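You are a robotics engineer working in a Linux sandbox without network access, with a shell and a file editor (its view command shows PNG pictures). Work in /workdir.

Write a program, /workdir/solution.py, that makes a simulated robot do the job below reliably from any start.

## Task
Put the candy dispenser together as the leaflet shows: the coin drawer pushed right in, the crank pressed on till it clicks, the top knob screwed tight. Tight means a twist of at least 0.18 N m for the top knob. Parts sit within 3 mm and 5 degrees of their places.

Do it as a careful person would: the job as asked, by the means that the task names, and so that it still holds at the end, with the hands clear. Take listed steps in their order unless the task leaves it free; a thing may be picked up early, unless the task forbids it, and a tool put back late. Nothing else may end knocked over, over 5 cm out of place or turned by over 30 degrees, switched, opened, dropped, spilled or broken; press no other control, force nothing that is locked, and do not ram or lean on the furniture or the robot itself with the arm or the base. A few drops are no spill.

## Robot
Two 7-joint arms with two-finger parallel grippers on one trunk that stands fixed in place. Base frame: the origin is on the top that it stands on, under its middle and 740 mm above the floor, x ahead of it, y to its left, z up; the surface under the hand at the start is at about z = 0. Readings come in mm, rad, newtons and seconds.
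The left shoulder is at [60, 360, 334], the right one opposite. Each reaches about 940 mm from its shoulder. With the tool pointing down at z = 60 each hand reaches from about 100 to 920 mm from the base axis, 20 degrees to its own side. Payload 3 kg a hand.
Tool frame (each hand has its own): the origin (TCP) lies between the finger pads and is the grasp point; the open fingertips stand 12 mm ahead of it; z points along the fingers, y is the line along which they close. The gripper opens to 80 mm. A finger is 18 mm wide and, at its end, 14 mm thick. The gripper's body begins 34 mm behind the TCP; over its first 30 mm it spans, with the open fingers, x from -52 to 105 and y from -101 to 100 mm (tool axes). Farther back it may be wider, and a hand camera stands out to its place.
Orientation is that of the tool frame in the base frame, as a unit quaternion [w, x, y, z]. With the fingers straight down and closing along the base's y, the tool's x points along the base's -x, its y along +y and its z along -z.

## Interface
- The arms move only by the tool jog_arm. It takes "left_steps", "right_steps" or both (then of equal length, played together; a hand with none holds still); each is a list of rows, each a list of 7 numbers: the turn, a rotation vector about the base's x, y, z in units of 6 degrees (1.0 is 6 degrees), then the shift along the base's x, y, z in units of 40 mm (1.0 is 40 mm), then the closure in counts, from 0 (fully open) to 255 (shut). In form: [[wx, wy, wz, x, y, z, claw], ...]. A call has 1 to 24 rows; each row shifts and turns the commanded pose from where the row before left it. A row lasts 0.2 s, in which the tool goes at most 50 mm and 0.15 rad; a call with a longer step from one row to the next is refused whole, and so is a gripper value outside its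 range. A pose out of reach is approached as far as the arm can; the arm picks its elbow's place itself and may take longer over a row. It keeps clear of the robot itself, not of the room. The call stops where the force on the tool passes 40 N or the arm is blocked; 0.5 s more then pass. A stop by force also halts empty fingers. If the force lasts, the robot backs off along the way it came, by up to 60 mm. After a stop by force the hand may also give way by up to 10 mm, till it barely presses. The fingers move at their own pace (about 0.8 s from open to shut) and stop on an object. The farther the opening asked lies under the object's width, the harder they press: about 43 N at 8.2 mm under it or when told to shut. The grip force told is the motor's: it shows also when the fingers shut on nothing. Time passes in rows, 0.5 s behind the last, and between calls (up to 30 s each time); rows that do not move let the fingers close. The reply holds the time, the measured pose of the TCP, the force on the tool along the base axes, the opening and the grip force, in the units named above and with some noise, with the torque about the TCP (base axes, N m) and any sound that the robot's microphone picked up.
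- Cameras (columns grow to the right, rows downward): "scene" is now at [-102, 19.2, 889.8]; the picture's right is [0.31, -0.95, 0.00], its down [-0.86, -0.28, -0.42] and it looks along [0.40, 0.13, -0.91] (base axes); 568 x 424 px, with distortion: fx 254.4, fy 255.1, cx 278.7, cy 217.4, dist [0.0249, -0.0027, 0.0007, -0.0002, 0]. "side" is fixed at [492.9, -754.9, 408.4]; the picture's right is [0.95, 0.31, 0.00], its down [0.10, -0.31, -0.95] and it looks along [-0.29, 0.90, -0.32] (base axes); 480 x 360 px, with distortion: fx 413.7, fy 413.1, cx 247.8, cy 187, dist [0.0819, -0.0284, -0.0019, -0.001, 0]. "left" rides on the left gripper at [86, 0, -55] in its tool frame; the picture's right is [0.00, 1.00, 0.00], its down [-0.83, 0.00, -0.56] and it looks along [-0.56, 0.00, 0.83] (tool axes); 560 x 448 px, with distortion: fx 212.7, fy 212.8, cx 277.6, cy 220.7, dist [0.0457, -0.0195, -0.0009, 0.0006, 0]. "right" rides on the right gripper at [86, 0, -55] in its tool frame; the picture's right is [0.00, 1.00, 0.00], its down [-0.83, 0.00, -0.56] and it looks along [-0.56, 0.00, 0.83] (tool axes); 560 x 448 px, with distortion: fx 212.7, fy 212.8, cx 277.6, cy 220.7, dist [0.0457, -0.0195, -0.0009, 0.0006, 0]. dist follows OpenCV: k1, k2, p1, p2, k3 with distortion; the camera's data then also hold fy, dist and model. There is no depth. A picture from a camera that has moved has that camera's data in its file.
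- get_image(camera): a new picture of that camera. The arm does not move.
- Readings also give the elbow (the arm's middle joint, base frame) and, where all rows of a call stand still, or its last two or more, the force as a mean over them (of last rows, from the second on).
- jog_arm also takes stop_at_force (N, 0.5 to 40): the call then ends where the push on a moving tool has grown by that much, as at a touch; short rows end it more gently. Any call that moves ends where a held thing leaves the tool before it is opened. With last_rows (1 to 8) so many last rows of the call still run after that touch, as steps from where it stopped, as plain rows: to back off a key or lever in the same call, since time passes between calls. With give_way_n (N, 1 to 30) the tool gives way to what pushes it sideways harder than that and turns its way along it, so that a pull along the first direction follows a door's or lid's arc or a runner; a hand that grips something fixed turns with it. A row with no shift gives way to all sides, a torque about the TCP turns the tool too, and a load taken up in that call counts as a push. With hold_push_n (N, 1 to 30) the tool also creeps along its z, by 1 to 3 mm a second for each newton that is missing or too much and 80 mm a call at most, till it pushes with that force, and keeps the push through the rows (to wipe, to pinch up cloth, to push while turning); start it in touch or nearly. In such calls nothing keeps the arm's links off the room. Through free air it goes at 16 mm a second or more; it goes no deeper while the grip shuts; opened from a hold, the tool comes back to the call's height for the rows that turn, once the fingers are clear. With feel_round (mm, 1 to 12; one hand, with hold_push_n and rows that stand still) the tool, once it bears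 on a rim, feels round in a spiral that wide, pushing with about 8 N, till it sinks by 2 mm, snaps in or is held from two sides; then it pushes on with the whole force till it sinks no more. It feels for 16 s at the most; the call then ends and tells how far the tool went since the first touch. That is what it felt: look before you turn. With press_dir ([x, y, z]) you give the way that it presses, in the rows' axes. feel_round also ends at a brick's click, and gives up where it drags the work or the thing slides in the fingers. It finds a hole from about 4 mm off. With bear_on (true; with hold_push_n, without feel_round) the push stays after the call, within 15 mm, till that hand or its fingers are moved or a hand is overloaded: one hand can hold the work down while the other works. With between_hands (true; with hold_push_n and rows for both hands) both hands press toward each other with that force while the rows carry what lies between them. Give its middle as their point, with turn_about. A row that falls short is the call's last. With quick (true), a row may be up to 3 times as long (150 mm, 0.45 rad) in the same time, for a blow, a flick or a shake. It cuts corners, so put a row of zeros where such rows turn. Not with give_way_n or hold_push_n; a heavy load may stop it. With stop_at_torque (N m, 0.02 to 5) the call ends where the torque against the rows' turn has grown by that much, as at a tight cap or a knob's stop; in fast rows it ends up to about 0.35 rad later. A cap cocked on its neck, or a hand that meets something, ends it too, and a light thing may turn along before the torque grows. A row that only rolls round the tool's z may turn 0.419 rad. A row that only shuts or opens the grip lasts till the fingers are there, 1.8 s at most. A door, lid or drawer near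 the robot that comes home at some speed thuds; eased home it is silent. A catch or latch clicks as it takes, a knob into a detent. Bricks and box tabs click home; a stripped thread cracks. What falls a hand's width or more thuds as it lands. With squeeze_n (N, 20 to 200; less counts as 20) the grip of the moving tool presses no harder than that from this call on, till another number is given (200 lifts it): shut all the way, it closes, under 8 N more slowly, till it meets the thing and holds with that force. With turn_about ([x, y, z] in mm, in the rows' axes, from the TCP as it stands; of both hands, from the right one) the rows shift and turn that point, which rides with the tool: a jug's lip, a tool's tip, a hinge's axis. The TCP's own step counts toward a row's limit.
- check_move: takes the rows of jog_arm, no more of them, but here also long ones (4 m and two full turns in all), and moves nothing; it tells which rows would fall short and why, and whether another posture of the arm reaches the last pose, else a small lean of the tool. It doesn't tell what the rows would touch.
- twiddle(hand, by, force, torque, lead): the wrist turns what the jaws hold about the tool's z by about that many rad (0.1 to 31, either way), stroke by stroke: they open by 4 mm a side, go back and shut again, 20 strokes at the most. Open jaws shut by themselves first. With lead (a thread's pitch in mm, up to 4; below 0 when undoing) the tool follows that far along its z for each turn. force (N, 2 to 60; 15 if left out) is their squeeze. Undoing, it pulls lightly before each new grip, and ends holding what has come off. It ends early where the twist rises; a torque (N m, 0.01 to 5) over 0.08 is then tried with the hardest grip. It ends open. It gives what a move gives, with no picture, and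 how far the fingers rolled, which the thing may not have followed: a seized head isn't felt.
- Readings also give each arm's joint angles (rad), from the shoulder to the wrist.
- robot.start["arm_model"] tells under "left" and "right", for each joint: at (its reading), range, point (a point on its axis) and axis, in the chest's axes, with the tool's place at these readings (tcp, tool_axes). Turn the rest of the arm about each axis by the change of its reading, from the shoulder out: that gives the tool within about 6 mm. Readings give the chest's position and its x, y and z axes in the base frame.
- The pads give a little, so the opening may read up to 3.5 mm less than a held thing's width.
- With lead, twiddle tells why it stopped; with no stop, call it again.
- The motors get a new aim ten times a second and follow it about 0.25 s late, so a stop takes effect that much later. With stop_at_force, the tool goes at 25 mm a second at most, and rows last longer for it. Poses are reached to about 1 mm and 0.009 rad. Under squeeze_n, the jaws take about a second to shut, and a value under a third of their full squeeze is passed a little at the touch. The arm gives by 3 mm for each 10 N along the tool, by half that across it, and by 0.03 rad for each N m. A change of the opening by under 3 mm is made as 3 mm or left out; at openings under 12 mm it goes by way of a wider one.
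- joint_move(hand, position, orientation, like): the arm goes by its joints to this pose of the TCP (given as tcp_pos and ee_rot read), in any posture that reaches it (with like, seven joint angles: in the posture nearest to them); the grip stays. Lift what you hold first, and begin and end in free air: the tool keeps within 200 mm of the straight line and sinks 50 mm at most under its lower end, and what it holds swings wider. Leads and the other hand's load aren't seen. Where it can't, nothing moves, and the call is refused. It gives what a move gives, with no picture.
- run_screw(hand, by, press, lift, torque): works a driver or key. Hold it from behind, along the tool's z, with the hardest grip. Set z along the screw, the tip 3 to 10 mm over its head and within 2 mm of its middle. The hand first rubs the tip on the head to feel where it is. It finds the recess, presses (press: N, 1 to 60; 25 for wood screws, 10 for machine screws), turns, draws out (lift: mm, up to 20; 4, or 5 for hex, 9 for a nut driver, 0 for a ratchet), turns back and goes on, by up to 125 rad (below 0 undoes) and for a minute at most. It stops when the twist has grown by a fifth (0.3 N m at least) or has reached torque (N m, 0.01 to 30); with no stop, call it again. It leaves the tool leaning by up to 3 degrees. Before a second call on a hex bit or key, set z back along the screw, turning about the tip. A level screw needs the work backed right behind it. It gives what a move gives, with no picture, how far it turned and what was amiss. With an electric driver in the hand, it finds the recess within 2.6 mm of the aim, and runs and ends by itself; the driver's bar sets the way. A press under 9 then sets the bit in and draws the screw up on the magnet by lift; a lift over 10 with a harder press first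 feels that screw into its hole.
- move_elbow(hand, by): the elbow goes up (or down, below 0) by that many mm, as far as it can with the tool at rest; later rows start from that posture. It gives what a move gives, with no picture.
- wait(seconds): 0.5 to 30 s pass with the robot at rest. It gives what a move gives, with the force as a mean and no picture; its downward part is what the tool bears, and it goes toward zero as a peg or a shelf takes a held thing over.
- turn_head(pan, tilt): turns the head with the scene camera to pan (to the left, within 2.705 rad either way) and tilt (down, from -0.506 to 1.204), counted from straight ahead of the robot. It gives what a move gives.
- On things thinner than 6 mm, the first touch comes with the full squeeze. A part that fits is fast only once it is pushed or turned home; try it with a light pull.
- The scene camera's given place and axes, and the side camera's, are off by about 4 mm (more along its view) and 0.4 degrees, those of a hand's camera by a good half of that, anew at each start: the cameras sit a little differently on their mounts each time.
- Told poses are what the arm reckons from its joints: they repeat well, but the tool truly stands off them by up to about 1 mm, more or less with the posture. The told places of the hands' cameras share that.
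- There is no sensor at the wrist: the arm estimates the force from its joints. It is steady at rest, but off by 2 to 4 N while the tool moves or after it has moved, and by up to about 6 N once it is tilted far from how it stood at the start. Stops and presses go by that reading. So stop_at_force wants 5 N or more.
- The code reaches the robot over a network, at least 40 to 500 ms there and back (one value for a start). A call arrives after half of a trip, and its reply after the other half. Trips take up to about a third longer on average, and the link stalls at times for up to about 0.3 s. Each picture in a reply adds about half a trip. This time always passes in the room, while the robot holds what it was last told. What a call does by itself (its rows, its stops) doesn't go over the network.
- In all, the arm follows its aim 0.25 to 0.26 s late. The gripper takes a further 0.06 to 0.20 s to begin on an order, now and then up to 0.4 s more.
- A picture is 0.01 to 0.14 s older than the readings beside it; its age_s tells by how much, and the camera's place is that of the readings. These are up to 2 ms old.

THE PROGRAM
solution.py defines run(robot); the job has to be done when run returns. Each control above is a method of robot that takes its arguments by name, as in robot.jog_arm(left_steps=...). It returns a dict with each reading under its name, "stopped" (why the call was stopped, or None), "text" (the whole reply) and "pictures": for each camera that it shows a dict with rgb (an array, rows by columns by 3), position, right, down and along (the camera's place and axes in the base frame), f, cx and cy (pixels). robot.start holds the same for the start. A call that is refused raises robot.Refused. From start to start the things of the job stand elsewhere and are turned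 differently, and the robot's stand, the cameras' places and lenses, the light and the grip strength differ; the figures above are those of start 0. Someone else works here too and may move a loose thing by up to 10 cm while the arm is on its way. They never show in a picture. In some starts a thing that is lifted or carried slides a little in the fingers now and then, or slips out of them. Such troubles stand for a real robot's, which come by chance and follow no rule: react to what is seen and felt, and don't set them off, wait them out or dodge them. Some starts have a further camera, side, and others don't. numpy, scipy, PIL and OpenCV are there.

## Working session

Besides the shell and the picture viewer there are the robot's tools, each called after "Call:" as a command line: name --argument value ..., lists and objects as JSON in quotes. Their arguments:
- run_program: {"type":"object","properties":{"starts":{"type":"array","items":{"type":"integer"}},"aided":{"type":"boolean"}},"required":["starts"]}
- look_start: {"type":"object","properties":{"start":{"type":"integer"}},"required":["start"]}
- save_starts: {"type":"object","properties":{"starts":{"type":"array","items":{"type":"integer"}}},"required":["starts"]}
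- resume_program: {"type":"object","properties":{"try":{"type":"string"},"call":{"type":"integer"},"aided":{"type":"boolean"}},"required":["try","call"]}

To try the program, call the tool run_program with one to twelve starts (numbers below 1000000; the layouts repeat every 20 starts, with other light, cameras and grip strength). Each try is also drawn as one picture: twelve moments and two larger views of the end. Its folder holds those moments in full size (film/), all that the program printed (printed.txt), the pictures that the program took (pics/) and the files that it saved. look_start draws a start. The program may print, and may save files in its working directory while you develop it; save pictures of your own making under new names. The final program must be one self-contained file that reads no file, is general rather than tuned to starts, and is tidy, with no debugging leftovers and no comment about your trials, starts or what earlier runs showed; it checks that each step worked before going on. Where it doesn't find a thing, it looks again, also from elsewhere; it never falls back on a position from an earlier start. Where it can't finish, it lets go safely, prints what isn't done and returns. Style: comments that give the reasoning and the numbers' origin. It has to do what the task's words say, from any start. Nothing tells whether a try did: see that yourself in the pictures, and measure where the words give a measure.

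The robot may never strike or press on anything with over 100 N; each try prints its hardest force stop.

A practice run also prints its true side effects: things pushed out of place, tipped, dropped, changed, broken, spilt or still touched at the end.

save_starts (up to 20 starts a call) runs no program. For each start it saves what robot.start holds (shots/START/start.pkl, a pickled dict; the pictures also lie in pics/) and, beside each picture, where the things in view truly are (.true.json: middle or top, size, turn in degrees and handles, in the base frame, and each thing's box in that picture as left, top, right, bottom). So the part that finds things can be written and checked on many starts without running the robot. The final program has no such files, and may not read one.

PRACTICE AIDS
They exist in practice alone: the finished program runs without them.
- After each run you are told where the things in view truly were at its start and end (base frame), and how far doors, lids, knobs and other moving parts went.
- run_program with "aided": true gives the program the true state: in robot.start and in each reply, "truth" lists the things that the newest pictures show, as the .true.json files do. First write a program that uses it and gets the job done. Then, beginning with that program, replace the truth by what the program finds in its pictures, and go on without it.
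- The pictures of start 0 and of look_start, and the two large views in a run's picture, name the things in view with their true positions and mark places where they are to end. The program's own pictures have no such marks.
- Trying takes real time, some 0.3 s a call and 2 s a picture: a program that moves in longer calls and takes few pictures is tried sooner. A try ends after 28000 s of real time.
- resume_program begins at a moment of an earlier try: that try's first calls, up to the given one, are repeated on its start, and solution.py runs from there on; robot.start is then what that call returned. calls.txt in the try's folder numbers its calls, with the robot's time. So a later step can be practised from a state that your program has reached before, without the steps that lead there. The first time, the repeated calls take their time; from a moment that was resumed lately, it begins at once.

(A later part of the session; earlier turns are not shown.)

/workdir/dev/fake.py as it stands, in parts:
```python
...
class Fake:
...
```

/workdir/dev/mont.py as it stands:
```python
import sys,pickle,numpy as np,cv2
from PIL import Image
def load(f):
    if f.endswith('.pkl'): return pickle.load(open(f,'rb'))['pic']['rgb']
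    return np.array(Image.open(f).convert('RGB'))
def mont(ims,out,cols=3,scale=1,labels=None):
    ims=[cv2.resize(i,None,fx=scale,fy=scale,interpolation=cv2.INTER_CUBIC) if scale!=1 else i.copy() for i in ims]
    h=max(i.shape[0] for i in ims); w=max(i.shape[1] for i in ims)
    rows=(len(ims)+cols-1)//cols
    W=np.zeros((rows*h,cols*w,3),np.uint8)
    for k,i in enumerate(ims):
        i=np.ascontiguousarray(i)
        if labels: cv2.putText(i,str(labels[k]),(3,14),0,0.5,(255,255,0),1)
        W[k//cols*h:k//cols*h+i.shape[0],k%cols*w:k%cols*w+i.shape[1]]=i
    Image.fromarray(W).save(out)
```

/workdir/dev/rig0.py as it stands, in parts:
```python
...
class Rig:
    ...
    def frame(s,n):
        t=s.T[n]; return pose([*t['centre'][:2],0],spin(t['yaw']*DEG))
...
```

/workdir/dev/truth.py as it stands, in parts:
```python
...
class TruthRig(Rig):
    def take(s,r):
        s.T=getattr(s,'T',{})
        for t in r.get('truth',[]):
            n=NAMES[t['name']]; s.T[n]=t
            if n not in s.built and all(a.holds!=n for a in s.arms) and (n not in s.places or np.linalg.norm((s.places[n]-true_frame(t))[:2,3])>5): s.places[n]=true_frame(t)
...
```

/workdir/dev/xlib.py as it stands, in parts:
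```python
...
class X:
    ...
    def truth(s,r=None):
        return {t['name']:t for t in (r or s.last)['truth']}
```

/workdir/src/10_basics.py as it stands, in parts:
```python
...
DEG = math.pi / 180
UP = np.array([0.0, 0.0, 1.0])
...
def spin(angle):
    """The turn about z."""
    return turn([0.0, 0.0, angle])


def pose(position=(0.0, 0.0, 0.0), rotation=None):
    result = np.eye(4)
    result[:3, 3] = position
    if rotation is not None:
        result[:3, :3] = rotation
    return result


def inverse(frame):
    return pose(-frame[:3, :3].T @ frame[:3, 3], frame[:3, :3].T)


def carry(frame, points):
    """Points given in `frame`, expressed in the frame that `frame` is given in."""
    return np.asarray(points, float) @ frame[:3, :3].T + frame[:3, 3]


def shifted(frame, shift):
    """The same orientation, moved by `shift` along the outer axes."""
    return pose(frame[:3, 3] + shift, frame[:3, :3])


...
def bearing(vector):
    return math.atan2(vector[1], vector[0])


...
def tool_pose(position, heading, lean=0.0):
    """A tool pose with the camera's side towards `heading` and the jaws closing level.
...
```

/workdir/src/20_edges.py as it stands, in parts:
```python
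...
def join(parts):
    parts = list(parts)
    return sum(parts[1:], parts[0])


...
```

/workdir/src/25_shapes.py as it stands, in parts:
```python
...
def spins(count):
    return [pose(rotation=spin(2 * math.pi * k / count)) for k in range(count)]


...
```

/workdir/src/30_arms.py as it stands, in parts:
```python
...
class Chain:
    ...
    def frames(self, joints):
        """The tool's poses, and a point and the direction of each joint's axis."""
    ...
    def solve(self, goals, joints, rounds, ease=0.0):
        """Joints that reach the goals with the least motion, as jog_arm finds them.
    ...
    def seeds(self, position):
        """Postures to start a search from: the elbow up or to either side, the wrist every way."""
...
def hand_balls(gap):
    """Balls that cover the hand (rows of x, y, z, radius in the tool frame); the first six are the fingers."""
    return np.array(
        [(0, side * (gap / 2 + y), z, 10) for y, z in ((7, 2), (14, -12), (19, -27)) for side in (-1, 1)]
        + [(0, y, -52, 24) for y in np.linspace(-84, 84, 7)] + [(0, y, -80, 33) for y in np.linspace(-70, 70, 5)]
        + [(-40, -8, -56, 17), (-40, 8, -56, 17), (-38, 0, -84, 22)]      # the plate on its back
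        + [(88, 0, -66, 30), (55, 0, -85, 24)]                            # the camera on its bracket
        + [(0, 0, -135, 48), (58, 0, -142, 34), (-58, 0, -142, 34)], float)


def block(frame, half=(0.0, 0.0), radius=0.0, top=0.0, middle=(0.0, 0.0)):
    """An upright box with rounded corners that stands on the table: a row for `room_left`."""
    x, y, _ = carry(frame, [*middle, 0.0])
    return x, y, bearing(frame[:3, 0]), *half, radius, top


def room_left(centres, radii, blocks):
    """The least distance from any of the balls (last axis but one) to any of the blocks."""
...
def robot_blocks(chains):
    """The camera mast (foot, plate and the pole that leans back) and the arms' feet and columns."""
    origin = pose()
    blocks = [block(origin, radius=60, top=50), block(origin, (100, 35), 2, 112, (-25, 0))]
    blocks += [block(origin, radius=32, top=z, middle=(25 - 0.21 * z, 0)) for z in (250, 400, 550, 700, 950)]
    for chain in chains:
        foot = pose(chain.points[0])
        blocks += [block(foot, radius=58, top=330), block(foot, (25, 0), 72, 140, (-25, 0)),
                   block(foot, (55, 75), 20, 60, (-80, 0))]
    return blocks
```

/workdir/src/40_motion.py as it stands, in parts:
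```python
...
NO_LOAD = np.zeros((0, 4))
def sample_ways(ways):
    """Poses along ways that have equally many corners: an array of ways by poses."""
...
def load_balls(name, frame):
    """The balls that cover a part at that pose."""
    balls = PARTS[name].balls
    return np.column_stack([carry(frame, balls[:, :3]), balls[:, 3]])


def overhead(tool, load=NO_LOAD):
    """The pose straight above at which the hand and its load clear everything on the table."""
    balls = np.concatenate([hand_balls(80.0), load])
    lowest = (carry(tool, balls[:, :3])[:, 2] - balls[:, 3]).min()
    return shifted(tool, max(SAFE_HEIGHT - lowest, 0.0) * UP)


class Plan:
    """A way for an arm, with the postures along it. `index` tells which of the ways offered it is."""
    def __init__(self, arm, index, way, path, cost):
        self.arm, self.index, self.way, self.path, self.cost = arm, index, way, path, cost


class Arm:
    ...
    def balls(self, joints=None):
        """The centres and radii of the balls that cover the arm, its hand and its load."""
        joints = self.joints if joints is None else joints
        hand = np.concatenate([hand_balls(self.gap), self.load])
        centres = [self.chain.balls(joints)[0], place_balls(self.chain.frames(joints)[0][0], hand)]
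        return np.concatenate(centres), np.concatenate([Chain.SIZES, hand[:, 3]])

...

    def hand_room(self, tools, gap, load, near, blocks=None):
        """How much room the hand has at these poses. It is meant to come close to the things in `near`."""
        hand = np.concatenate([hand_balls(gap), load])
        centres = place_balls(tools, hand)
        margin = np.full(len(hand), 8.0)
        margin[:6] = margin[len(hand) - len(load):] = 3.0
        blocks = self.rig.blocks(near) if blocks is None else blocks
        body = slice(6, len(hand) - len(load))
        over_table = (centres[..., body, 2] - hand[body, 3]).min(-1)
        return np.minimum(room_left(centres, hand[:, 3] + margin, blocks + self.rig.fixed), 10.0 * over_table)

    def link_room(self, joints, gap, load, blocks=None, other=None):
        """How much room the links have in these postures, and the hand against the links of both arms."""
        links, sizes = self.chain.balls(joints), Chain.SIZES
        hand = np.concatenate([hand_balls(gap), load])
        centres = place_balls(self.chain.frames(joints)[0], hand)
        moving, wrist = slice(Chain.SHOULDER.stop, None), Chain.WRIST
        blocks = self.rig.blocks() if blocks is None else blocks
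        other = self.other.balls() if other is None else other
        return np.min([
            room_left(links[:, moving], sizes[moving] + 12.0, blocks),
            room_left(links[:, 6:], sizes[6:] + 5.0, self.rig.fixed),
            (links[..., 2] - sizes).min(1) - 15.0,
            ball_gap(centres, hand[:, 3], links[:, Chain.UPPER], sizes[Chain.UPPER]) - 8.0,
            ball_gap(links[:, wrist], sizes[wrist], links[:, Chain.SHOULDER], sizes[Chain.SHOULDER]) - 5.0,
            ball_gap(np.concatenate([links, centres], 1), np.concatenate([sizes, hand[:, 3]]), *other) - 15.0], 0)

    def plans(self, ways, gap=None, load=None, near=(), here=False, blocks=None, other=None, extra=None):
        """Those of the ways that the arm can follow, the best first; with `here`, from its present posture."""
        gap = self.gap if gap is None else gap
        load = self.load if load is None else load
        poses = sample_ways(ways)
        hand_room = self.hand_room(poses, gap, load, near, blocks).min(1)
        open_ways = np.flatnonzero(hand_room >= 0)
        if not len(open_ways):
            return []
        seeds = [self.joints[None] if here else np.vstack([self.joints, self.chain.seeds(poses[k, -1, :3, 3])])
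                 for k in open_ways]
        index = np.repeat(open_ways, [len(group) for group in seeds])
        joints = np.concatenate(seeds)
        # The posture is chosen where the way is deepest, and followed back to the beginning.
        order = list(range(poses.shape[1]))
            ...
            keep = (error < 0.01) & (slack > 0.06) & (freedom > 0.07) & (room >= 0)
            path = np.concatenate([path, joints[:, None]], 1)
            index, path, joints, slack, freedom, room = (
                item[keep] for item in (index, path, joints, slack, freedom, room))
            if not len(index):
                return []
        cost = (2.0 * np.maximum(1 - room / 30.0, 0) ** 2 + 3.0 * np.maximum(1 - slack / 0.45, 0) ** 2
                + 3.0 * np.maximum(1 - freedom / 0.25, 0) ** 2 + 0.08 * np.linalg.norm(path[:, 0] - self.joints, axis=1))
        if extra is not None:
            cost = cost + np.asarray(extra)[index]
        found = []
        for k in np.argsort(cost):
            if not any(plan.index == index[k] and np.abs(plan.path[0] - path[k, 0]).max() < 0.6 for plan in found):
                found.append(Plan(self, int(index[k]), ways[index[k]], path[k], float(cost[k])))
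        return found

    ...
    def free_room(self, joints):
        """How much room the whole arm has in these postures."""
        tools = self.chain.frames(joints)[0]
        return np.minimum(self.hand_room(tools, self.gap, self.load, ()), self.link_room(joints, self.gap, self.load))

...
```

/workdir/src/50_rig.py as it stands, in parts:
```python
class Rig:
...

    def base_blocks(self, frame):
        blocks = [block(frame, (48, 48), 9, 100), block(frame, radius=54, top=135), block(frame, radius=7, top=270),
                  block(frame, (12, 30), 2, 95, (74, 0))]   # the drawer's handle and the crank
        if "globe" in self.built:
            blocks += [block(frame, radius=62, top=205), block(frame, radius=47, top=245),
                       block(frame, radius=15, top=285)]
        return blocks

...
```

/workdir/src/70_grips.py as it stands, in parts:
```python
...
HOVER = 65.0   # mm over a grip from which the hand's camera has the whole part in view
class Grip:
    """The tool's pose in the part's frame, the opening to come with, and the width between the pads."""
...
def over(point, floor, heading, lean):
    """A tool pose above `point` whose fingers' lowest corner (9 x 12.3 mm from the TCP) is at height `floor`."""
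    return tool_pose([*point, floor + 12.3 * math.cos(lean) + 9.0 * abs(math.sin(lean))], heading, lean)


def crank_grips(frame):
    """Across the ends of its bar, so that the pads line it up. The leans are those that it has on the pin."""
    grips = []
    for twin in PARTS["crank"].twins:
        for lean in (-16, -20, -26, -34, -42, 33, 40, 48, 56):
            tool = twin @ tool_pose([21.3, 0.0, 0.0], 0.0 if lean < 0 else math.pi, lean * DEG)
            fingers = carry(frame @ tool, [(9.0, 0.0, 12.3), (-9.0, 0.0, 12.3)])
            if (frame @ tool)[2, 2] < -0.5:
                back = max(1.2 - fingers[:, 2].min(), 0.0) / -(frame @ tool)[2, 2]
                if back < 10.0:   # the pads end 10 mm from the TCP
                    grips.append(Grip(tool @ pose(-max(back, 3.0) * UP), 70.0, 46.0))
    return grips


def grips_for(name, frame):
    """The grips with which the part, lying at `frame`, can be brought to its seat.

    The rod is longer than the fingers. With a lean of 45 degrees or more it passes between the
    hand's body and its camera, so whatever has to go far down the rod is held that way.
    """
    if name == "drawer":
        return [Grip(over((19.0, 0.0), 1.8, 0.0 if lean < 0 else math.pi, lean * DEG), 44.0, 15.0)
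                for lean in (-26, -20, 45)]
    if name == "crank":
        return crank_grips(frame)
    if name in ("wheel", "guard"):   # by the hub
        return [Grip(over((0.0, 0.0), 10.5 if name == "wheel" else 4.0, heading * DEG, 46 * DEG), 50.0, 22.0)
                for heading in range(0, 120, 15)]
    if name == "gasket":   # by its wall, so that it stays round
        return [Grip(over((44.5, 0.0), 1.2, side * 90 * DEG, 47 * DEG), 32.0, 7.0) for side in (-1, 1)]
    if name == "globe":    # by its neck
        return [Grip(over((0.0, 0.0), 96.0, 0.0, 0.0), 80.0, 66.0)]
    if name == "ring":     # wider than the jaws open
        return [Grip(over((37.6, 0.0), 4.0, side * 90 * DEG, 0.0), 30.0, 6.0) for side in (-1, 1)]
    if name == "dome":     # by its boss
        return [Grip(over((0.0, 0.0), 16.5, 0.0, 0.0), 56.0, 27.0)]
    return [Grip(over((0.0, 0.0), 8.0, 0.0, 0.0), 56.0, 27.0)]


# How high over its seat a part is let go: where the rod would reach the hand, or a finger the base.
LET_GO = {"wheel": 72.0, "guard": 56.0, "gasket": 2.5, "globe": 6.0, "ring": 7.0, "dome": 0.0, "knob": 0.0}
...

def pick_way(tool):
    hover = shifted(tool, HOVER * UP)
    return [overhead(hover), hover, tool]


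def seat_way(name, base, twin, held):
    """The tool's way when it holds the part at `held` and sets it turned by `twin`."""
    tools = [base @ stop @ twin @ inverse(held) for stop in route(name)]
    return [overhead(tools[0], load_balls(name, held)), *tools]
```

```bash
cd /workdir && cat > dev/why.py <<'E'
def why(a,ways,gap,load=NO_LOAD,near=()):
    other=(a.other.chain.points[1:2],np.array([75.]))
    poses=sample_ways(ways); hr=a.hand_room(poses,gap,load,near).min(1)
    print(a.name,'hand_room',hr.round(0))
    for k in np.flatnonzero(hr>=0)[::max(1,int((hr>=0).sum()//4))]:
        q=np.vstack([a.joints,a.chain.seeds(poses[k,-1,:3,3])]); deepest=int(np.argmin(poses[k,:,2,3]))
        q=a.chain.solve(poses[k,deepest],q,24,ease=.15)[0]
        for s in range(deepest,-1,-1): q=a.chain.solve(poses[k,s],q,2)[0]
        E=[];
        for s in range(poses.shape[1]):
            q,e,f=a.chain.solve(poses[k,s],q,2); E.append([-e,np.minimum(q-a.chain.low,a.chain.high-q).min(1),f,a.link_room(q,gap,load,None,other)])
        E=np.min(E,0); sc=np.minimum.reduce([(E[0]+.01)*30,E[1]-.06,(E[2]-.07)*3,E[3]/100]); b=np.argmax(sc)
        print('  way',k,'err,slack,free,room',E[:,b],q[b])
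E
cat > /tmp/a.py <<'E'
exec(open('/workdir/dev/vis.py').read())
for f in ('fake','truth','why'): exec(open(f'/workdir/dev/{f}.py').read())
for n,name in [(2,'knob'),(8,'knob'),(9,'dome'),(3,'wheel'),(17,'drawer'),(5,'crank')]:
    g=TruthRig(Fake(n)); g.take(g.robot.start); F=g.places[name]; G=grips_for(name,F); print('==',n,name,F[:2,3],bearing(F[:3,0])/DEG)
    ways=[pick_way(F@t@x.tool) for x in G for t in PARTS[name].twins[:1 if name=='crank' else None]]
    for a in g.arms: why(a,ways,G[0].opening,near=(name,))
print(g.arms[0].chain.low,g.arms[0].chain.high)
E
python3 /tmp/a.py
```

```text
== 2 knob [293.   9.] -34.00000000000001
left hand_room [ -1.  -9. -26. -36. -38. -42. -35. -24. -22. -37. -40. -44. -37. -19. -26. -36. -38. -42. -35. -24.  -6.  -4.  -4.  -3.]
right hand_room [ -1.  -9. -26. -36. -38. -42. -35. -24. -22. -37. -40. -44. -37. -19. -26. -36. -38. -42. -35. -24.  -6.  -4.  -4.  -3.]
== 8 knob [343.  30.] -163.0
left hand_room [-49. -40. -26. -11.  -2.  -5.  -8.  -8.  -4. -12. -30. -41. -49. -40. -26. -11. -23. -46. -52. -50. -35. -16. -30. -41.]
right hand_room [-49. -40. -26. -11.  -2.  -5.  -8.  -8.  -4. -12. -30. -41. -49. -40. -26. -11. -23. -46. -52. -50. -35. -16. -30. -41.]
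== 9 dome [324. 434.] 140.0
left hand_room [49. 42. 41. 47. 59. 64. 52. 46. 45. 50. 61. 62. 49. 42. 41. 47. 59. 75. 83. 82. 82. 82. 80. 62.]
  way 0 err,slack,free,room [-0.12  0.    0.03 41.68] [-0.43  0.15 -0.06  3.   -0.73 -0.03 -0.46]
  way 6 err,slack,free,room [-0.12  0.    0.04 51.17] [-0.13  0.15  0.07  3.01  0.71 -0.03  0.11]
  way 12 err,slack,free,room [-0.19  0.    0.05 72.47] [-0.23  0.2  -0.05  3.04 -0.02 -0.11  2.08]
  way 18 err,slack,free,room [-0.12  0.    0.03 42.2 ] [-0.42  0.15 -0.07  3.   -0.72 -0.03 -2.04]
right hand_room [49. 42. 41. 47. 59. 64. 52. 46. 45. 50. 61. 62. 49. 42. 41. 47. 59. 75. 83. 82. 82. 82. 80. 62.]
  way 0 err,slack,free,room [-0.27  0.    0.01 16.25] [ 1.25  1.28  0.    0.75 -0.    1.11  1.95]
  way 6 err,slack,free,room [ -0.35   0.     0.03 -53.92] [ 1.25  1.66 -0.03  0.1   0.03  1.4   0.38]
  way 12 err,slack,free,room [ -0.39   0.     0.07 -68.31] [ 1.25  1.73  0.04  0.1  -0.04  1.46 -1.2 ]
  way 18 err,slack,free,room [-0.29  0.16  0.01  7.75] [ 1.25  1.43  0.01  0.5  -0.01  1.33 -2.76]
== 3 wheel [200. 322.] 5.0
left hand_room [ -65.  -36.  -18.  -51.  -51.  -39.  -59.  -51.  -50.  -56.  -43.  -58.  -54.  -19.  -55.  -70.    5.  -58.  -84.   27.  -89.  -52.    5. -100.]
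  way 16 err,slack,free,room [-0.    0.02  0.44 19.99] [-0.2   0.25  0.2   2.94  0.32  0.74  0.04]
  way 19 err,slack,free,room [ -0.     0.     0.24 -12.76] [-0.89  0.32  0.66  2.99  0.19  0.65  0.24]
  way 22 err,slack,free,room [ -0.08   0.     0.12 -22.52] [-1.28  0.4   0.85  3.04  0.12  0.56  0.38]
right hand_room [ -65.  -36.  -18.  -51.  -51.  -39.  -59.  -51.  -50.  -56.  -43.  -58.  -54.  -19.  -55.  -70.    5.  -58.  -84.   27.  -89.  -52.    5. -100.]
  way 16 err,slack,free,room [-0.03  0.29  0.01 -0.32] [1.13 1.44 0.2  0.57 0.39 1.7  0.8 ]
  way 19 err,slack,free,room [-0.15  0.27  0.01 -9.53] [ 1.08  1.46  0.5   0.55 -0.05  1.87  0.7 ]
  way 22 err,slack,free,room [ -0.37   0.     0.   -16.72] [ 1.16  1.35  0.34  0.72 -0.05  2.    0.49]
== 17 drawer [296.69 246.09] -12.000000000000002
left hand_room [-41. -40. -51.]
right hand_room [-41. -40. -51.]
== 5 crank [ 252.78 -259.73] -146.0
left hand_room [-36.]
right hand_room [-36.]
[-2.86 -1.73 -2.86  0.1  -2.86 -0.58 -3.65] [2.86 1.73 2.86 3.04 2.86 3.12 2.08]
```

```bash
cd /workdir && python3 - <<'E'
p='src/70_grips.py'; s=open(p).read()
a=s.index('def crank_grips'); b=s.index('# How high over its seat')
s=s[:a]+'''def crank_grips(frame):
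    """Across the ends of its bar, so that the pads line it up. The leans are those that it has on the pin."""
    grips = []
    for twin in PARTS["crank"].twins:
        for lean in (-16, -20, -26, -34, -42, 33, 40, 48, 56):
            tool = twin @ tool_pose([21.3, 0.0, 0.0], 0.0 if lean < 0 else math.pi, lean * DEG)
            fingers = carry(frame @ tool, [(9.0, 0.0, 12.3), (-9.0, 0.0, 12.3)])
            steepness = -(frame @ tool)[2, 2]
            back = max(1.2 - fingers[:, 2].min(), 0.0) / max(steepness, 0.01)
            if steepness > 0.5 and back < 10.0:   # the pads end 10 mm from the TCP
                grips.append(Grip(tool @ pose(-max(back, 3.0) * UP), 70.0, 46.0))
    return grips


def round_grips(name, leans):
    """Rings are taken by their wall: they are wider than the jaws open, and the gasket would squash."""
    radius, floor, opening, width = {
        "wheel": (0.0, 10.5, 50.0, 22.0), "guard": (0.0, 4.0, 50.0, 22.0), "gasket": (44.5, 1.2, 32.0, 7.0),
        "globe": (0.0, 96.0, 80.0, 66.0), "ring": (37.6, 4.0, 30.0, 6.0), "dome": (0.0, 16.5, 56.0, 27.0),
        "knob": (0.0, 8.0, 56.0, 27.0)}[name]
    headings = (-90, 90) if radius else range(0, 120, 15) if name in ("wheel", "guard") else (0,)
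    return [Grip(over((radius, 0.0), floor, heading * DEG, lean * DEG), opening, width)
            for heading in headings for lean in leans]


def seating_grips(name, frame):
    """The grips with which the part, lying at `frame`, can be brought to its seat.

    The rod is longer than the fingers. With a lean of over 45 degrees it passes between the
    hand's body and its camera, so whatever has to go far down the rod is held that way.
    """
    if name == "drawer":
        return [Grip(over((19.0, 0.0), 1.8, 0.0 if lean < 0 else math.pi, lean * DEG), 44.0, 15.0)
                for lean in (-26, -20, 45)]
    if name == "crank":
        return crank_grips(frame)
    return round_grips(name, (47,) if name in ("wheel", "guard", "gasket") else (0,))


def fetching_grips(name, frame):
    """The grips that are good enough to move the part to another place on the table."""
    leans = (-24, -12, 0, 15, 30, 45)
    if name == "drawer":     # by its handle, across its tray, or by its back wall
        holds = [((17.0, 0.0), 1.8, 0, 44.0, 15.0), ((-20.0, 0.0), 3.0, 0, 80.0, 58.0), ((-53.0, 0.0), 6.0, 90, 24.0, 3.0)]
    elif name == "crank":    # by the ends of its bar, or across one of them
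        middle, _, height = carry(resting(frame), 21.3 * AHEAD)
        holds = [((middle, 0.0), max(height - 9.0, 1.2), 0, 70.0, 46.0)]
        holds += [((middle, side * 19.0), max(height - 9.0, 1.2), 90, 40.0, 13.0) for side in (-1, 1)]
    else:
        return round_grips(name, leans)
    to_part = inverse(resting(frame))
    return [Grip(to_part @ over(point, floor, (heading + side) * DEG, lean * DEG), opening, width, cost=0.4 * k)
            for k, (point, floor, heading, opening, width) in enumerate(holds) for side in (0, 180) for lean in leans]


def resting(frame):
    """The same height and tilt, but at the origin, with the y axis (which is level) along y."""
    return pose(frame[2, 3] * UP, spin(math.pi / 2 - bearing(frame[:3, 1])) @ frame[:3, :3])


'''+s[b:]
open(p,'w').write(s)
E
cat > src/75_plans.py <<'E'


# ---------------------------------------------------------------------------
# Choosing the arm, the grip and, where need be, a better place for a part
# ---------------------------------------------------------------------------

def grouped(grips):
    """The grips that come with the same opening, so that they can be planned together."""
    return [[grip for grip in grips if grip.opening == opening] for opening in {grip.opening for grip in grips}]


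def pick_plans(rig, name, frame, grips, arms=None, blocks=None):
    """Plans that come down on the part at `frame`, the best first. Each tells its grip."""
    twins = [pose()] if name == "crank" else PARTS[name].twins
    found = []
    for group in grouped(grips):
        ways = [pick_way(frame @ twin @ grip.tool) for grip in group for twin in twins]
        for plan in rig.plans(ways, arms, gap=group[0].opening, load=NO_LOAD, blocks=rig.blocks((name,))):
            plan.grip = group[plan.index // len(twins)]
            plan.cost += plan.grip.cost
            found.append(plan)
    return sorted(found, key=lambda plan: plan.cost)


def seat_plans(rig, name, base, held, width, arms=None):
    """Plans that bring the part, held at `held`, to its seat. Each tells how the part is turned there."""
    twins = PARTS[name].twins
    found = rig.plans([seat_way(name, base, twin, held) for twin in twins], arms, gap=width + 16.0,
                      load=load_balls(name, held), blocks=rig.blocks((name, "base")), tall=rig.base_blocks(base))
    for plan in found:
        plan.twin = twins[plan.index]
    return found


def seating_costs(rig, name, frame, base):
    """What it costs to seat the part, for each pair of an arm and a grip that can do it."""
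    costs = {}
    for grip in seating_grips(name, frame):
        for plan in seat_plans(rig, name, base, inverse(grip.tool), grip.width)[::-1]:
            costs[plan.arm, grip] = plan.cost
    return costs


def direct_plans(rig, name, frame, costs):
    """Plans that pick the part up at `frame` such that it can be seated without a change of grip."""
    found = []
    for arm in rig.arms:
        for plan in pick_plans(rig, name, frame, [grip for user, grip in costs if user is arm], [arm]):
            plan.cost += costs[arm, plan.grip]
            found.append(plan)
    return sorted(found, key=lambda plan: plan.cost)


def free_spots(rig, name, near):
    """Places on the table with room round them and within easy reach, the best first."""
    spots = np.array([(x, y, 0.0) for x in range(170, 620, 30) for y in range(-540, 541, 30)])
    spots = spots[rig.on_table(spots, 90.0)]
    blocks = rig.blocks((name,)) + rig.fixed
    size = np.max(np.linalg.norm(PARTS[name].balls[:, :2], axis=1) + PARTS[name].balls[:, 3])
    for_part = room_left(spots[:, None] + 5 * UP, np.array([size]), blocks)
    for_hand = room_left(spots[:, None] + 90 * UP, np.zeros(1), blocks)
    reach = np.min([np.linalg.norm((spots - arm.chain.points[1])[:, :2], axis=1) for arm in rig.arms], 0)
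    merit = (np.minimum(for_part, 50.0) + 0.6 * np.minimum(for_hand, 190.0) - 0.5 * np.maximum(400.0 - reach, 0.0)
             - 0.04 * np.linalg.norm(spots[:, :2] - near[:2], axis=1))
    chosen = []
    for k in np.argsort(-merit):
        if for_part[k] > 18.0 and all(np.linalg.norm(spots[k] - spot) > 65.0 for spot in chosen):
            chosen.append(spots[k])
    return chosen[:14]


def turns_on_table(name, frame, spot):
    """The poses in which the part can be laid down at that spot, as it lies now but turned."""
    count = 12 if name in ("drawer", "crank") else 1
    return [shifted(twin @ resting(frame), spot) for twin in spins(count)]


def fetch_plans(rig, name, frame, costs):
    """Plans that pick the part up to lay it where a direct plan works. Each tells that pose."""
    picks = {}
    for plan in pick_plans(rig, name, frame, fetching_grips(name, frame)):
        picks.setdefault((plan.arm, plan.grip), plan)
    picks = [plan for arm in rig.arms for plan in [plan for plan in picks.values() if plan.arm is arm][:4]]
    found = []
    for tried, spot in enumerate(free_spots(rig, name, frame[:3, 3]) if picks else []):
        for goal in turns_on_table(name, frame, spot):
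            onward = direct_plans(rig, name, goal, costs)
            for pick in picks if onward else []:
                for plan in pick_plans(rig, name, goal, [pick.grip], [pick.arm])[:1]:
                    option = Plan(pick.arm, pick.index, pick.way, pick.path, pick.cost + plan.cost + onward[0].cost)
                    option.grip, option.goal = pick.grip, goal
                    found.append(option)
        if found and min(plan.cost for plan in found) < min(pick.cost for pick in picks) + 1.0 + 0.7 * tried:
            break
    return sorted(found, key=lambda plan: plan.cost)
E
python3 - <<'E'
p='/workdir/src/40_motion.py'; s=open(p).read()
s=s.replace('''    def hand_room(self, tools, gap, load, near, blocks=None):
        """How much room the hand has at these poses. It is meant to come close to the things in `near`."""''','''    def hand_room(self, tools, gap, load, blocks):
        """How much room the hand has at these poses."""''')
s=s.replace('''        blocks = self.rig.blocks(near) if blocks is None else blocks
        body''','''        body''')
s=s.replace('''    def link_room(self, joints, gap, load, blocks=None, other=None):''','''    def link_room(self, joints, gap, load, blocks, other):''')
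s=s.replace('''        blocks = self.rig.blocks() if blocks is None else blocks
        other = self.other.balls() if other is None else other
        return np.min([''','''        return np.min([''')
s=s.replace('''    def plans(self, ways, gap=None, load=None, near=(), here=False, blocks=None, other=None, extra=None):
        """Those of the ways that the arm can follow, the best first; with `here`, from its present posture."""
        gap = self.gap if gap is None else gap
        load = self.load if load is None else load
        poses = sample_ways(ways)
        hand_room = self.hand_room(poses, gap, load, near, blocks).min(1)
''','''    def plans(self, ways, gap, load, blocks, other, tall=(), here=False):
        """Those of the ways that the arm can follow, the best first; with `here`, from its present posture.

        The whole arm keeps off `blocks` and the balls `other`; only the hand may come close to `tall`.
        """
        poses = sample_ways(ways)
        hand_room = self.hand_room(poses, gap, load, blocks).min(1)
        blocks = blocks + list(tall)
''')
s=s.replace('''        if extra is not None:
            cost = cost + np.asarray(extra)[index]
''','')
s=s.replace('''        tools = self.chain.frames(joints)[0]
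        return np.minimum(self.hand_room(tools, self.gap, self.load, ()), self.link_room(joints, self.gap, self.load))''','''        tools, blocks = self.chain.frames(joints)[0], self.rig.blocks()
        return np.minimum(self.hand_room(tools, self.gap, self.load, blocks),
                          self.link_room(joints, self.gap, self.load, blocks, self.other.balls()))''')
s=s.replace('''        self.arm, self.index, self.way, self.path, self.cost = arm, index, way, path, cost
''','''        self.arm, self.index, self.way, self.path, self.cost = arm, index, way, path, cost
        self.grip = self.twin = self.goal = None   # what the way is for; set by whoever offered it
''')
open(p,'w').write(s)
p='/workdir/src/75_plans.py'; s=open(p).read()
s=s.replace("def pick_plans(rig, name, frame, grips, arms=None, blocks=None):","def pick_plans(rig, name, frame, grips, arms=None):")
open(p,'w').write(s)
p='/workdir/src/50_rig.py'; s=open(p).read()
s=s.replace('''    def base_blocks(''','''    def on_table(self, points, margin):
        return (points[:, 0] < 700 - margin) & (np.abs(points[:, 1]) < 620 - margin)

    def base_blocks(''')
open(p,'w').write(s)
E
cat > dev/t1.py <<'E'
exec(open('/workdir/dev/vis.py').read())
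import time
exec(open('/workdir/dev/fake.py').read()); exec(open('/workdir/dev/truth.py').read())
for n in [int(a) for a in sys.argv[1:]] or range(20):
    g=TruthRig(Fake(n)); g.take(g.robot.start); out=[]; t0=time.time()
    base=g.places['base']
    for name,part in PARTS.items():
        F=g.places[name]; C=seating_costs(g,name,F,base)
        if not C: res='NOSEAT'+('' if pick_plans(g,name,F,fetching_grips(name,F)) else '+NOPICK')
        else:
            P=direct_plans(g,name,F,C)
            if P: res='%s%.1f'%(P[0].arm.name[0].upper(),P[0].cost)
            else:
                P=fetch_plans(g,name,F,C)
                res='f%s%.1f(%d,%d)'%(P[0].arm.name[0].upper(),P[0].cost,*P[0].goal[:2,3]) if P else 'FAIL'+('' if pick_plans(g,name,F,fetching_grips(name,F)) else '+NOPICK')
        del g.places[name]
        out.append(name[:3]+' '+res); g.built.append(name)
    print(n,' | '.join(out),round(time.time()-t0,1),flush=True)
E
(OMP_NUM_THREADS=1 timeout 550 python3 dev/t1.py 0 1 2 3 4 5 6 7 8 9 > /tmp/o1 2>&1 &  OMP_NUM_THREADS=1 timeout 550 python3 dev/t1.py 10 11 12 13 14 15 16 17 18 19 > /tmp/o2 2>&1; wait); cat /tmp/o1 /tmp/o2
```

```text
0 dra NOSEAT | cra FAIL | whe L2.0 | gua L0.3 | gas R0.5 | glo L0.7 | rin R1.6 | dom L0.7 | kno L0.7 8.5
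1 dra NOSEAT | cra NOSEAT | whe R0.6 | gua L0.4 | gas R0.2 | glo L0.8 | rin L0.4 | dom L0.9 | kno L0.7 6.5
2 dra NOSEAT | cra fR1.3(530,-510) | whe L3.6 | gua L0.9 | gas L0.3 | glo L2.2 | rin R0.1 | dom L1.9 | kno fL0.6(470,270) 14.5
3 dra fL2.7(590,510) | cra fL3.1(290,-30) | whe fR6.2(530,120) | gua fL0.4(590,510) | gas L0.7 | glo R0.2 | rin R0.8 | dom fL0.4(470,270) | kno L2.6 15.6
4 dra NOSEAT | cra NOSEAT | whe R0.3 | gua R0.7 | gas L0.3 | glo L0.1 | rin R4.1 | dom L0.1 | kno FAIL+NOPICK 6.1
5 dra fR3.3(590,90) | cra NOSEAT | whe R0.2 | gua L0.6 | gas L0.2 | glo R0.1 | rin L0.8 | dom L1.0 | kno fL0.4(590,60) 11.4
6 dra fL5.7(590,510) | cra fL3.2(560,150) | whe L0.9 | gua R0.3 | gas L0.2 | glo R0.1 | rin L1.1 | dom L1.6 | kno L2.3 16.2
7 dra NOSEAT | cra NOSEAT | whe L1.0 | gua R0.2 | gas R2.0 | glo L0.1 | rin R2.8 | dom L0.1 | kno FAIL+NOPICK 5.9
8 dra NOSEAT | cra fR6.4(590,-480) | whe FAIL+NOPICK | gua L0.3 | gas L0.2 | glo R0.5 | rin L0.7 | dom L3.7 | kno fL1.2(530,300) 14.5
9 dra NOSEAT | cra fL0.8(590,420) | whe fR1.2(440,-510) | gua R0.4 | gas fL1.3(590,420) | glo R0.2 | rin L0.5 | dom fL0.8(440,510) | kno L1.7 16.6
10 dra NOSEAT | cra NOSEAT | whe L4.4 | gua R0.6 | gas R0.1 | glo R0.1 | rin R0.1 | dom L1.3 | kno L1.0 5.6
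11 dra fL2.7(590,510) | cra fL2.4(590,90) | whe R1.3 | gua L0.6 | gas R0.2 | glo R0.9 | rin R0.2 | dom fL1.2(500,270) | kno fL0.3(470,150) 22.9
12 dra NOSEAT | cra NOSEAT | whe R2.2 | gua L1.2 | gas L0.7 | glo R0.1 | rin R4.4 | dom L1.0 | kno L0.2 5.0
13 dra NOSEAT | cra NOSEAT | whe R0.2 | gua L0.9 | gas L1.4 | glo L0.1 | rin R1.0 | dom L1.5 | kno L0.4 5.2
14 dra NOSEAT+NOPICK | cra NOSEAT | whe FAIL+NOPICK | gua L0.3 | gas L0.2 | glo R0.8 | rin R1.1 | dom L3.5 | kno R1.9 6.4
15 dra NOSEAT | cra NOSEAT | whe R0.2 | gua R2.9 | gas R0.2 | glo L0.1 | rin L0.1 | dom L1.3 | kno FAIL+NOPICK 5.5
16 dra NOSEAT | cra fL2.8(590,300) | whe L0.9 | gua L0.3 | gas R0.2 | glo R0.1 | rin L0.2 | dom L1.4 | kno L0.2 12.9
17 dra NOSEAT | cra NOSEAT+NOPICK | whe R0.7 | gua L0.5 | gas R0.2 | glo R0.2 | rin L0.2 | dom fL0.4(440,510) | kno L0.1 8.3
18 dra FAIL+NOPICK | cra fR2.6(590,180) | whe R0.7 | gua L0.3 | gas R0.2 | glo R0.2 | rin L0.2 | dom L2.9 | kno L0.6 8.7
19 dra NOSEAT+NOPICK | cra NOSEAT | whe fR1.9(440,-510) | gua L0.5 | gas R0.1 | glo R0.1 | rin R0.2 | dom fL2.4(530,420) | kno L2.5 12.3
```

```bash
cd /workdir && python3 - <<'E'
p='/workdir/src/70_grips.py'; s=open(p).read()
s=s.replace('''def pick_way(tool):
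    hover = shifted(tool, HOVER * UP)
    return [overhead(hover), hover, tool]
''','''def pick_ways(tool):
    """Straight down to a grip or, for a leaning hand, also along its fingers, under what overhangs."""
    hover, back = shifted(tool, HOVER * UP), tool @ pose(-170.0 * UP)
    ways = [[overhead(hover), overhead(hover), hover, tool]]
    if tool[2, 2] > -0.95:
        ways.append([overhead(back), back, tool @ pose(-HOVER * UP), tool])
    return ways
''')
s=s.replace("leans = (-24, -12, 0, 15, 30, 45)","leans = (-27, -14, 0, 15, 30, 42, 51)")
s=s.replace('''            for k, (point, floor, heading, opening, width) in enumerate(holds) for side in (0, 180) for lean in leans]
''','''            for k, (point, floor, heading, opening, width) in enumerate(holds) for side in (0, 180) for lean in leans
            # Fingers on the drawer's handle must not lean over its front plate.
            if not (name == "drawer" and k == 0 and lean * math.cos(side * DEG) > 16)]
''')
open(p,'w').write(s)
p='/workdir/src/75_plans.py'; s=open(p).read()
s=s.replace('''        ways = [pick_way(frame @ twin @ grip.tool) for grip in group for twin in twins]
        for plan in rig.plans(ways, arms, gap=group[0].opening, load=NO_LOAD, blocks=rig.blocks((name,))):
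            plan.grip = group[plan.index // len(twins)]
''','''        offers = [(way, grip) for grip in group for twin in twins for way in pick_ways(frame @ twin @ grip.tool)]
        for plan in rig.plans([way for way, _ in offers], arms, gap=group[0].opening, load=NO_LOAD,
                              blocks=rig.blocks((name,))):
            plan.grip = offers[plan.index][1]
''')
open(p,'w').write(s)
p='/workdir/dev/why.py'; s=open(p).read()
s=s.replace("a.hand_room(poses,gap,load,near)","a.hand_room(poses,gap,load,a.rig.blocks(near))").replace("load,None,other","load,a.rig.blocks(near),other").replace("print(a.name,'hand_room',hr.round(0))","print(a.name,'hand_room',np.sort(hr)[::-1][:8].round(0),(hr>=0).sum(),len(hr))")
s=s.replace("print('  way',k,","print('  way',k,'lean %.0f head %.0f'%(math.degrees(math.asin(poses[k,-1,2,0])),bearing(poses[k,-1,:3,0])/DEG),")
open(p,'w').write(s)
E
cat > /tmp/a.py <<'E'
exec(open('/workdir/dev/vis.py').read())
for f in ('fake','truth','why'): exec(open(f'/workdir/dev/{f}.py').read())
for n,name in [(4,'knob'),(7,'knob'),(15,'knob'),(8,'wheel'),(14,'wheel'),(14,'drawer'),(18,'drawer'),(19,'drawer'),(17,'crank')]:
    g=TruthRig(Fake(n)); g.take(g.robot.start)
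    for k in list(PARTS)[:list(PARTS).index(name)]: del g.places[k]; g.built.append(k)
    F=g.places[name]; G=fetching_grips(name,F); print('==',n,name,F[:2,3],bearing(F[:3,0])/DEG,'base',g.places['base'][:2,3])
    P=pick_plans(g,name,F,G)
    if P: print('   ok',len(P),P[0].arm.name,P[0].cost); continue
    ways=[w for x in G for t in PARTS[name].twins[:1 if name=='crank' else None] for w in pick_ways(F@t@x.tool)]
    for a in g.arms: why(a,ways,G[0].opening,near=(name,))
E
python3 /tmp/a.py
```

```text
== 4 knob [ 109. -455.] -147.0 base [ 158.32 -146.51]
left hand_room [-1. -1. -1. -1. -2. -2. -3. -3.] 0 264
right hand_room [-1. -1. -1. -1. -2. -2. -3. -3.] 0 264
== 7 knob [ 258. -296.] 118.00000000000001 base [ 310.09 -168.27]
   ok 14 right 1.0420889483303257
== 15 knob [ 374. -165.] 127.00000000000001 base [ 254.   -163.84]
left hand_room [-12. -12. -12. -12. -13. -13. -14. -14.] 0 264
right hand_room [-12. -12. -12. -12. -13. -13. -14. -14.] 0 264
== 8 wheel [159. 229.] -12.0 base [291. 150.]
left hand_room [  4.   0. -11. -12. -12. -12. -12. -14.] 2 264
  way 142 lean 0 head 168 err,slack,free,room [ -0.44   0.     0.32 -49.15] [ 2.86  1.04 -1.03  3.04  2.12  1.05 -0.25]
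  way 175 lean 0 head -177 err,slack,free,room [ -0.44   0.     0.32 -29.9 ] [ 2.86  1.04 -1.03  3.04  2.12  1.05  0.01]
right hand_room [  4.   0. -11. -12. -12. -12. -12. -14.] 2 264
  way 142 lean 0 head 168 err,slack,free,room [-0.    0.55  0.37 -5.12] [ 1.83  0.72 -0.41  1.98  0.53  0.55  1.27]
  way 175 lean 0 head -177 err,slack,free,room [-0.    0.62  0.43 -9.74] [ 1.28  0.67  0.12  2.   -0.15  0.48  1.46]
== 14 wheel [271. 312.] 69.0 base [230.03 159.82]
left hand_room [20. 18. 16. 15. 12. 10.  8.  8.] 15 264
  way 14 lean 15 head -51 err,slack,free,room [-0.58  0.    0.08 -9.45] [-0.2   0.23  0.42  2.87  2.67  0.16 -0.22]
  way 31 lean 51 head -51 err,slack,free,room [ -0.19   0.     0.26 -44.67] [-1.99  1.19  0.57  2.77 -2.86 -0.   -2.61]
  way 100 lean -27 head 114 err,slack,free,room [ -0.91   0.     0.14 -23.61] [-0.2   0.56 -0.28  3.04 -0.98 -0.58 -0.77]
  way 212 lean 15 head 39 err,slack,free,room [ -0.34   0.     0.35 -30.24] [ 2.73  1.34 -0.85  3.04  2.19  1.06 -2.81]
  way 249 lean 30 head -66 err,slack,free,room [-0.64  0.    0.14 -9.92] [-1.46  0.75  0.77  2.8  -2.86  0.04 -2.19]
right hand_room [20. 18. 16. 15. 12. 10.  8.  8.] 15 264
  way 14 lean 15 head -51 err,slack,free,room [-0.    0.59  0.22 -6.57] [ 0.86  1.14  0.67  1.27 -0.91  1.21 -0.52]
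  way 31 lean 51 head -51 err,slack,free,room [  -0.16    0.07    0.01 -127.93] [ 1.67  1.51 -0.68  0.56  0.06  1.77 -0.89]
  way 100 lean -27 head 114 err,slack,free,room [ -0.63   0.     0.   -90.93] [ 1.34  1.2  -0.    0.91 -0.28  1.42 -3.65]
  way 212 lean 15 head 39 err,slack,free,room [ -0.     0.86   0.37 -33.26] [ 1.5   0.87 -0.23  1.7   0.04  0.38 -2.49]
  way 249 lean 30 head -66 err,slack,free,room [  -0.73    0.      0.03 -102.01] [ 1.38  1.28 -0.07  0.78 -0.24  1.52 -0.58]
== 14 drawer [203.98 452.07] 111.00000000000003 base [230.03 159.82]
   ok 13 left 1.4694595407480082
== 18 drawer [184.98 457.07] 111.00000000000003 base [370.02   9.16]
   ok 5 left 1.663883751936432
== 19 drawer [204.15 405.36] -76.99999999999999 base [182.41 137.65]
   ok 8 left 3.845760887480992
== 17 crank [ 147.47 -262.19] -49.00000000000001 base [417.1   91.78]
left hand_room [ -0.  -0.  -4.  -4.  -7.  -7.  -9. -11.] 0 66
right hand_room [ -0.  -0.  -4.  -4.  -7.  -7.  -9. -11.] 0 66
```

```bash
cd /workdir && python3 - <<'E'
p='/workdir/src/30_arms.py'; s=open(p).read()
s=s.replace("+ [(88, 0, -66, 30), (55, 0, -85, 24)]                            # the camera on its bracket","+ [(90, -9, -64, 21), (90, 9, -64, 21), (58, 0, -82, 24)]         # the camera on its bracket")
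s=s.replace('''        blocks += [block(foot, radius=58, top=330), block(foot, (25, 0), 72, 140, (-25, 0)),
                   block(foot, (55, 75), 20, 60, (-80, 0))]''','''        blocks += [block(foot, radius=57, top=330), block(foot, (55, 75), 20, 60, (-80, 0))]
        blocks += [block(foot, (30, 0), radius, top, (-30, 0)) for radius, top in ((72, 45), (66, 90), (60, 140))]''')
open(p,'w').write(s)
p='/workdir/src/40_motion.py'; s=open(p).read()
s=s.replace('''        return np.minimum(room_left(centres, hand[:, 3] + margin, blocks + self.rig.fixed), 10.0 * over_table)''','''        return np.min([room_left(centres, hand[:, 3] + margin, blocks), 10.0 * over_table,
                       room_left(centres, hand[:, 3] + 3.0, self.rig.fixed)], 0)''')
s=s.replace("margin = np.full(len(hand), 8.0)","margin = np.full(len(hand), 7.0)")
open(p,'w').write(s)
E
python3 /tmp/a.py | grep -v "^  way"; cat > /tmp/b.py <<'E'
exec(open('/workdir/dev/vis.py').read())
for f in ('fake','truth','why'): exec(open(f'/workdir/dev/{f}.py').read())
g=TruthRig(Fake(6)); g.take(g.robot.start); FD,FC=g.places['drawer'],g.places['crank']; g.places={}
name=sys.argv[1]; F=FD if name=='drawer' else FC
G=seating_grips(name,F); print(name,[round(math.degrees(math.asin(abs(x.tool[2,0])))) for x in G])
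S=[(x,y,a) for x in (200,280,360,440,520) for y in (0,120,240) for a in range(0,360,30)]
C=np.full((len(S),2,len(G)),99.)
for k,x in enumerate(G):
    h=inverse(x.tool); tw=[t for t in PARTS[name].twins if (t@x.tool)[2,2]<0][0]
    for p in g.plans([seat_way(name,pose([s[0],s[1],0],spin(s[2]*DEG)),tw,h) for s in S],gap=x.width+16,load=load_balls(name,h),blocks=[]):
        i=int(p.arm.name=='right'); C[p.index,i,k]=min(C[p.index,i,k],p.cost)
print('yaw      '+''.join('%8d'%a for a in range(0,360,30)))
for j in range(0,len(S),12):
    print('%4d %4d '%S[j][:2]+''.join('%8s'%'/'.join('%.1f'%c if c<99 else ' - ' for c in C[i].min(1)) for i in range(j,j+12)))
E
(OMP_NUM_THREADS=1 python3 /tmp/b.py drawer > /tmp/o1 & OMP_NUM_THREADS=1 python3 /tmp/b.py crank > /tmp/o2; wait); cat /tmp/o1 /tmp/o2
```

```text
== 4 knob [ 109. -455.] -147.0 base [ 158.32 -146.51]
   ok 20 right 1.7595384341394589
== 7 knob [ 258. -296.] 118.00000000000001 base [ 310.09 -168.27]
   ok 14 right 1.0223831081801669
== 15 knob [ 374. -165.] 127.00000000000001 base [ 254.   -163.84]
left hand_room [-11. -11. -11. -11. -12. -12. -12. -12.] 0 264
right hand_room [-11. -11. -11. -11. -12. -12. -12. -12.] 0 264
== 8 wheel [159. 229.] -12.0 base [291. 150.]
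left hand_room [ 8.  5.  1. -1. -2. -4. -5. -6.] 3 264
right hand_room [ 8.  5.  1. -1. -2. -4. -5. -6.] 3 264
== 14 wheel [271. 312.] 69.0 base [230.03 159.82]
   ok 2 right 2.1178992764143287
== 14 drawer [203.98 452.07] 111.00000000000003 base [230.03 159.82]
   ok 17 left 1.301936846517271
== 18 drawer [184.98 457.07] 111.00000000000003 base [370.02   9.16]
   ok 5 left 1.4167942019904753
== 19 drawer [204.15 405.36] -76.99999999999999 base [182.41 137.65]
   ok 8 left 3.719322466917145
== 17 crank [ 147.47 -262.19] -49.00000000000001 base [417.1   91.78]
   ok 21 left 1.7562555084447666
drawer [26, 20, 45]
yaw             0      30      60      90     120     150     180     210     240     270     300     330
 200    0  0.1/0.1 0.1/0.1 1.6/0.2  - /0.3  - / -   - / -   - / -   - / -   - / -  0.3/ -  0.1/1.6 0.1/0.1
 200  120  0.1/0.1 0.1/0.3 1.9/0.4  - / -   - / -   - / -   - / -   - / -   - / -  0.8/ -  0.1/0.4 0.1/0.1
 200  240  0.1/0.2 0.3/ -  1.4/ -   - / -   - / -   - / -   - / -   - / -   - / -  0.8/1.9 0.1/0.1 0.1/0.1
 280    0  0.1/0.1 0.1/0.2 0.3/0.3  - /0.2  - /1.4  - / -   - / -   - / -  1.4/ -  0.1/ -  0.3/0.2 0.1/0.1
 280  120  0.1/0.2 0.1/0.4 0.4/ -   - /1.2  - / -   - / -   - / -   - / -  2.1/2.9 0.1/1.9 0.1/0.1 0.1/0.1
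 280  240  0.1/0.7 0.1/ -  0.2/ -  2.2/ -   - / -   - / -   - / -   - /2.1 1.2/1.6 0.1/0.3 0.1/0.1 0.1/0.1
 360    0  0.1/0.2 0.1/0.3 0.1/0.3 1.6/0.4  - /0.6  - /0.4  - / -  0.4/ -  0.6/ -  0.4/1.6 0.3/0.1 0.3/0.1
 360  120  0.1/0.2 0.1/ -  0.1/ -  1.6/ -   - / -   - / -   - /1.6 1.7/ -  0.1/ -  0.1/0.5 0.1/0.1 0.1/0.1
 360  240  0.1/ -  0.1/ -  0.1/ -  0.6/ -   - / -   - / -   - / -   - /0.3 0.1/1.1 0.1/0.2 0.1/0.1 0.1/0.2
 440    0  0.2/0.3 0.1/1.7 0.1/1.5 0.3/0.9 3.4/0.2 2.0/0.1 1.0/0.8 0.1/2.0 0.1/3.4 0.9/0.2 1.4/0.1 1.6/0.1
 440  120  0.2/ -  0.1/ -  0.1/ -  0.3/ -   - / -   - /1.2  - /0.2 0.2/0.4 0.1/2.5 0.1/0.1 0.3/0.1 0.3/0.2
 440  240  0.1/ -  0.1/ -  0.1/ -  0.1/ -   - / -   - / -   - /0.2 2.0/0.2 0.1/0.5 0.1/0.1 0.1/0.1 0.1/0.7
 520    0   - / -  0.2/ -  0.1/ -  0.1/ -  0.8/0.2  - /0.1 0.2/0.2 0.1/ -  0.1/0.7  - /0.1  - /0.1  - /0.2
 520  120  0.4/ -  0.2/ -  0.1/ -  0.1/ -  1.4/2.9  - /0.2 2.0/0.2 0.2/0.7 0.1/0.7 0.1/0.1 0.5/0.1 1.6/0.8
 520  240  0.3/ -  0.2/ -  0.1/ -  0.1/ -  0.9/ -  3.3/1.2 3.3/0.2 0.9/0.1 0.1/0.1 0.1/0.1 0.2/0.2 0.3/ - 
crank [16]
yaw             0      30      60      90     120     150     180     210     240     270     300     330
 200    0  0.2/0.2 0.4/0.2 2.5/0.3  - /0.3  - / -   - / -   - / -   - / -   - / -  0.3/ -  0.3/2.4 0.2/0.4
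 200  120  0.8/0.2 2.1/0.2  - /0.3  - / -   - / -   - / -   - / -   - / -   - / -  0.8/2.5 0.4/0.4 0.4/0.2
 200  240   - /0.2  - /1.0  - / -   - / -   - / -   - / -   - / -   - / -   - / -   - /0.6 2.4/0.1 2.3/0.2
 280    0  0.2/0.2 0.2/0.2 0.7/0.3  - /0.3  - /1.5  - / -   - / -   - / -  1.5/ -  0.3/ -  0.3/0.7 0.2/0.2
 280  120  0.2/0.2 0.6/0.3 1.8/0.3  - /0.3  - / -   - / -   - /3.7  - / -  1.7/ -  0.3/1.5 0.3/0.1 0.3/0.2
 280  240  0.8/0.2 1.5/ -   - / -   - / -   - / -   - / -   - / -   - /0.5  - /0.4 2.5/0.2 1.2/0.1 0.6/0.2
 360    0  0.2/0.2 0.2/0.3 0.2/0.3 1.6/0.4  - / -   - / -  1.3/1.3  - / -   - / -  0.3/1.6 0.3/0.2 0.2/0.2
 360  120  0.2/0.2 0.2/0.4 0.4/1.0 2.5/0.5  - / -   - /1.1  - /0.2  - /0.6  - / -  0.6/0.2 0.3/0.1 0.3/0.2
 360  240  0.3/ -  0.2/ -  0.8/ -  2.2/ -   - / -   - / -   - /0.6  - /0.1 1.4/0.2 1.2/0.1 0.3/0.1 0.3/0.2
 440    0  0.2/0.2 0.2/0.3 0.2/0.3 0.3/0.8 2.5/2.4 2.4/1.0 0.5/0.5 1.0/2.4 2.4/2.4 0.8/0.2 0.3/0.2 0.3/0.2
 440  120  0.2/0.4 0.2/ -  0.2/ -  0.4/ -  3.6/2.5  - /0.3 2.8/0.1 2.1/0.4 1.6/0.8 1.3/0.1 0.3/0.2 0.3/0.2
 440  240  0.3/ -  0.2/ -  0.2/ -  0.4/ -  3.7/ -   - /1.7  - /0.2  - /0.1  - /0.1 0.6/0.1 0.4/0.2 0.3/0.3
 520    0  0.4/0.4 0.2/ -  0.2/2.2 0.1/1.9 0.6/0.4 1.5/0.2 0.2/0.2 0.2/1.4 0.4/0.6 1.9/0.1 2.1/0.2  - /0.2
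 520  120  0.2/ -  0.2/ -  0.2/ -  0.2/ -  1.2/0.7  - /0.2 1.6/0.1 0.3/0.2 0.3/0.2 1.2/0.1 0.3/0.2 0.3/0.2
 520  240  0.3/ -  0.2/ -  0.2/ -  0.2/ -  0.7/ -   - /0.5  - /0.1 1.2/0.1 0.3/0.1 0.3/0.1 0.5/0.2 0.3/ - 
```

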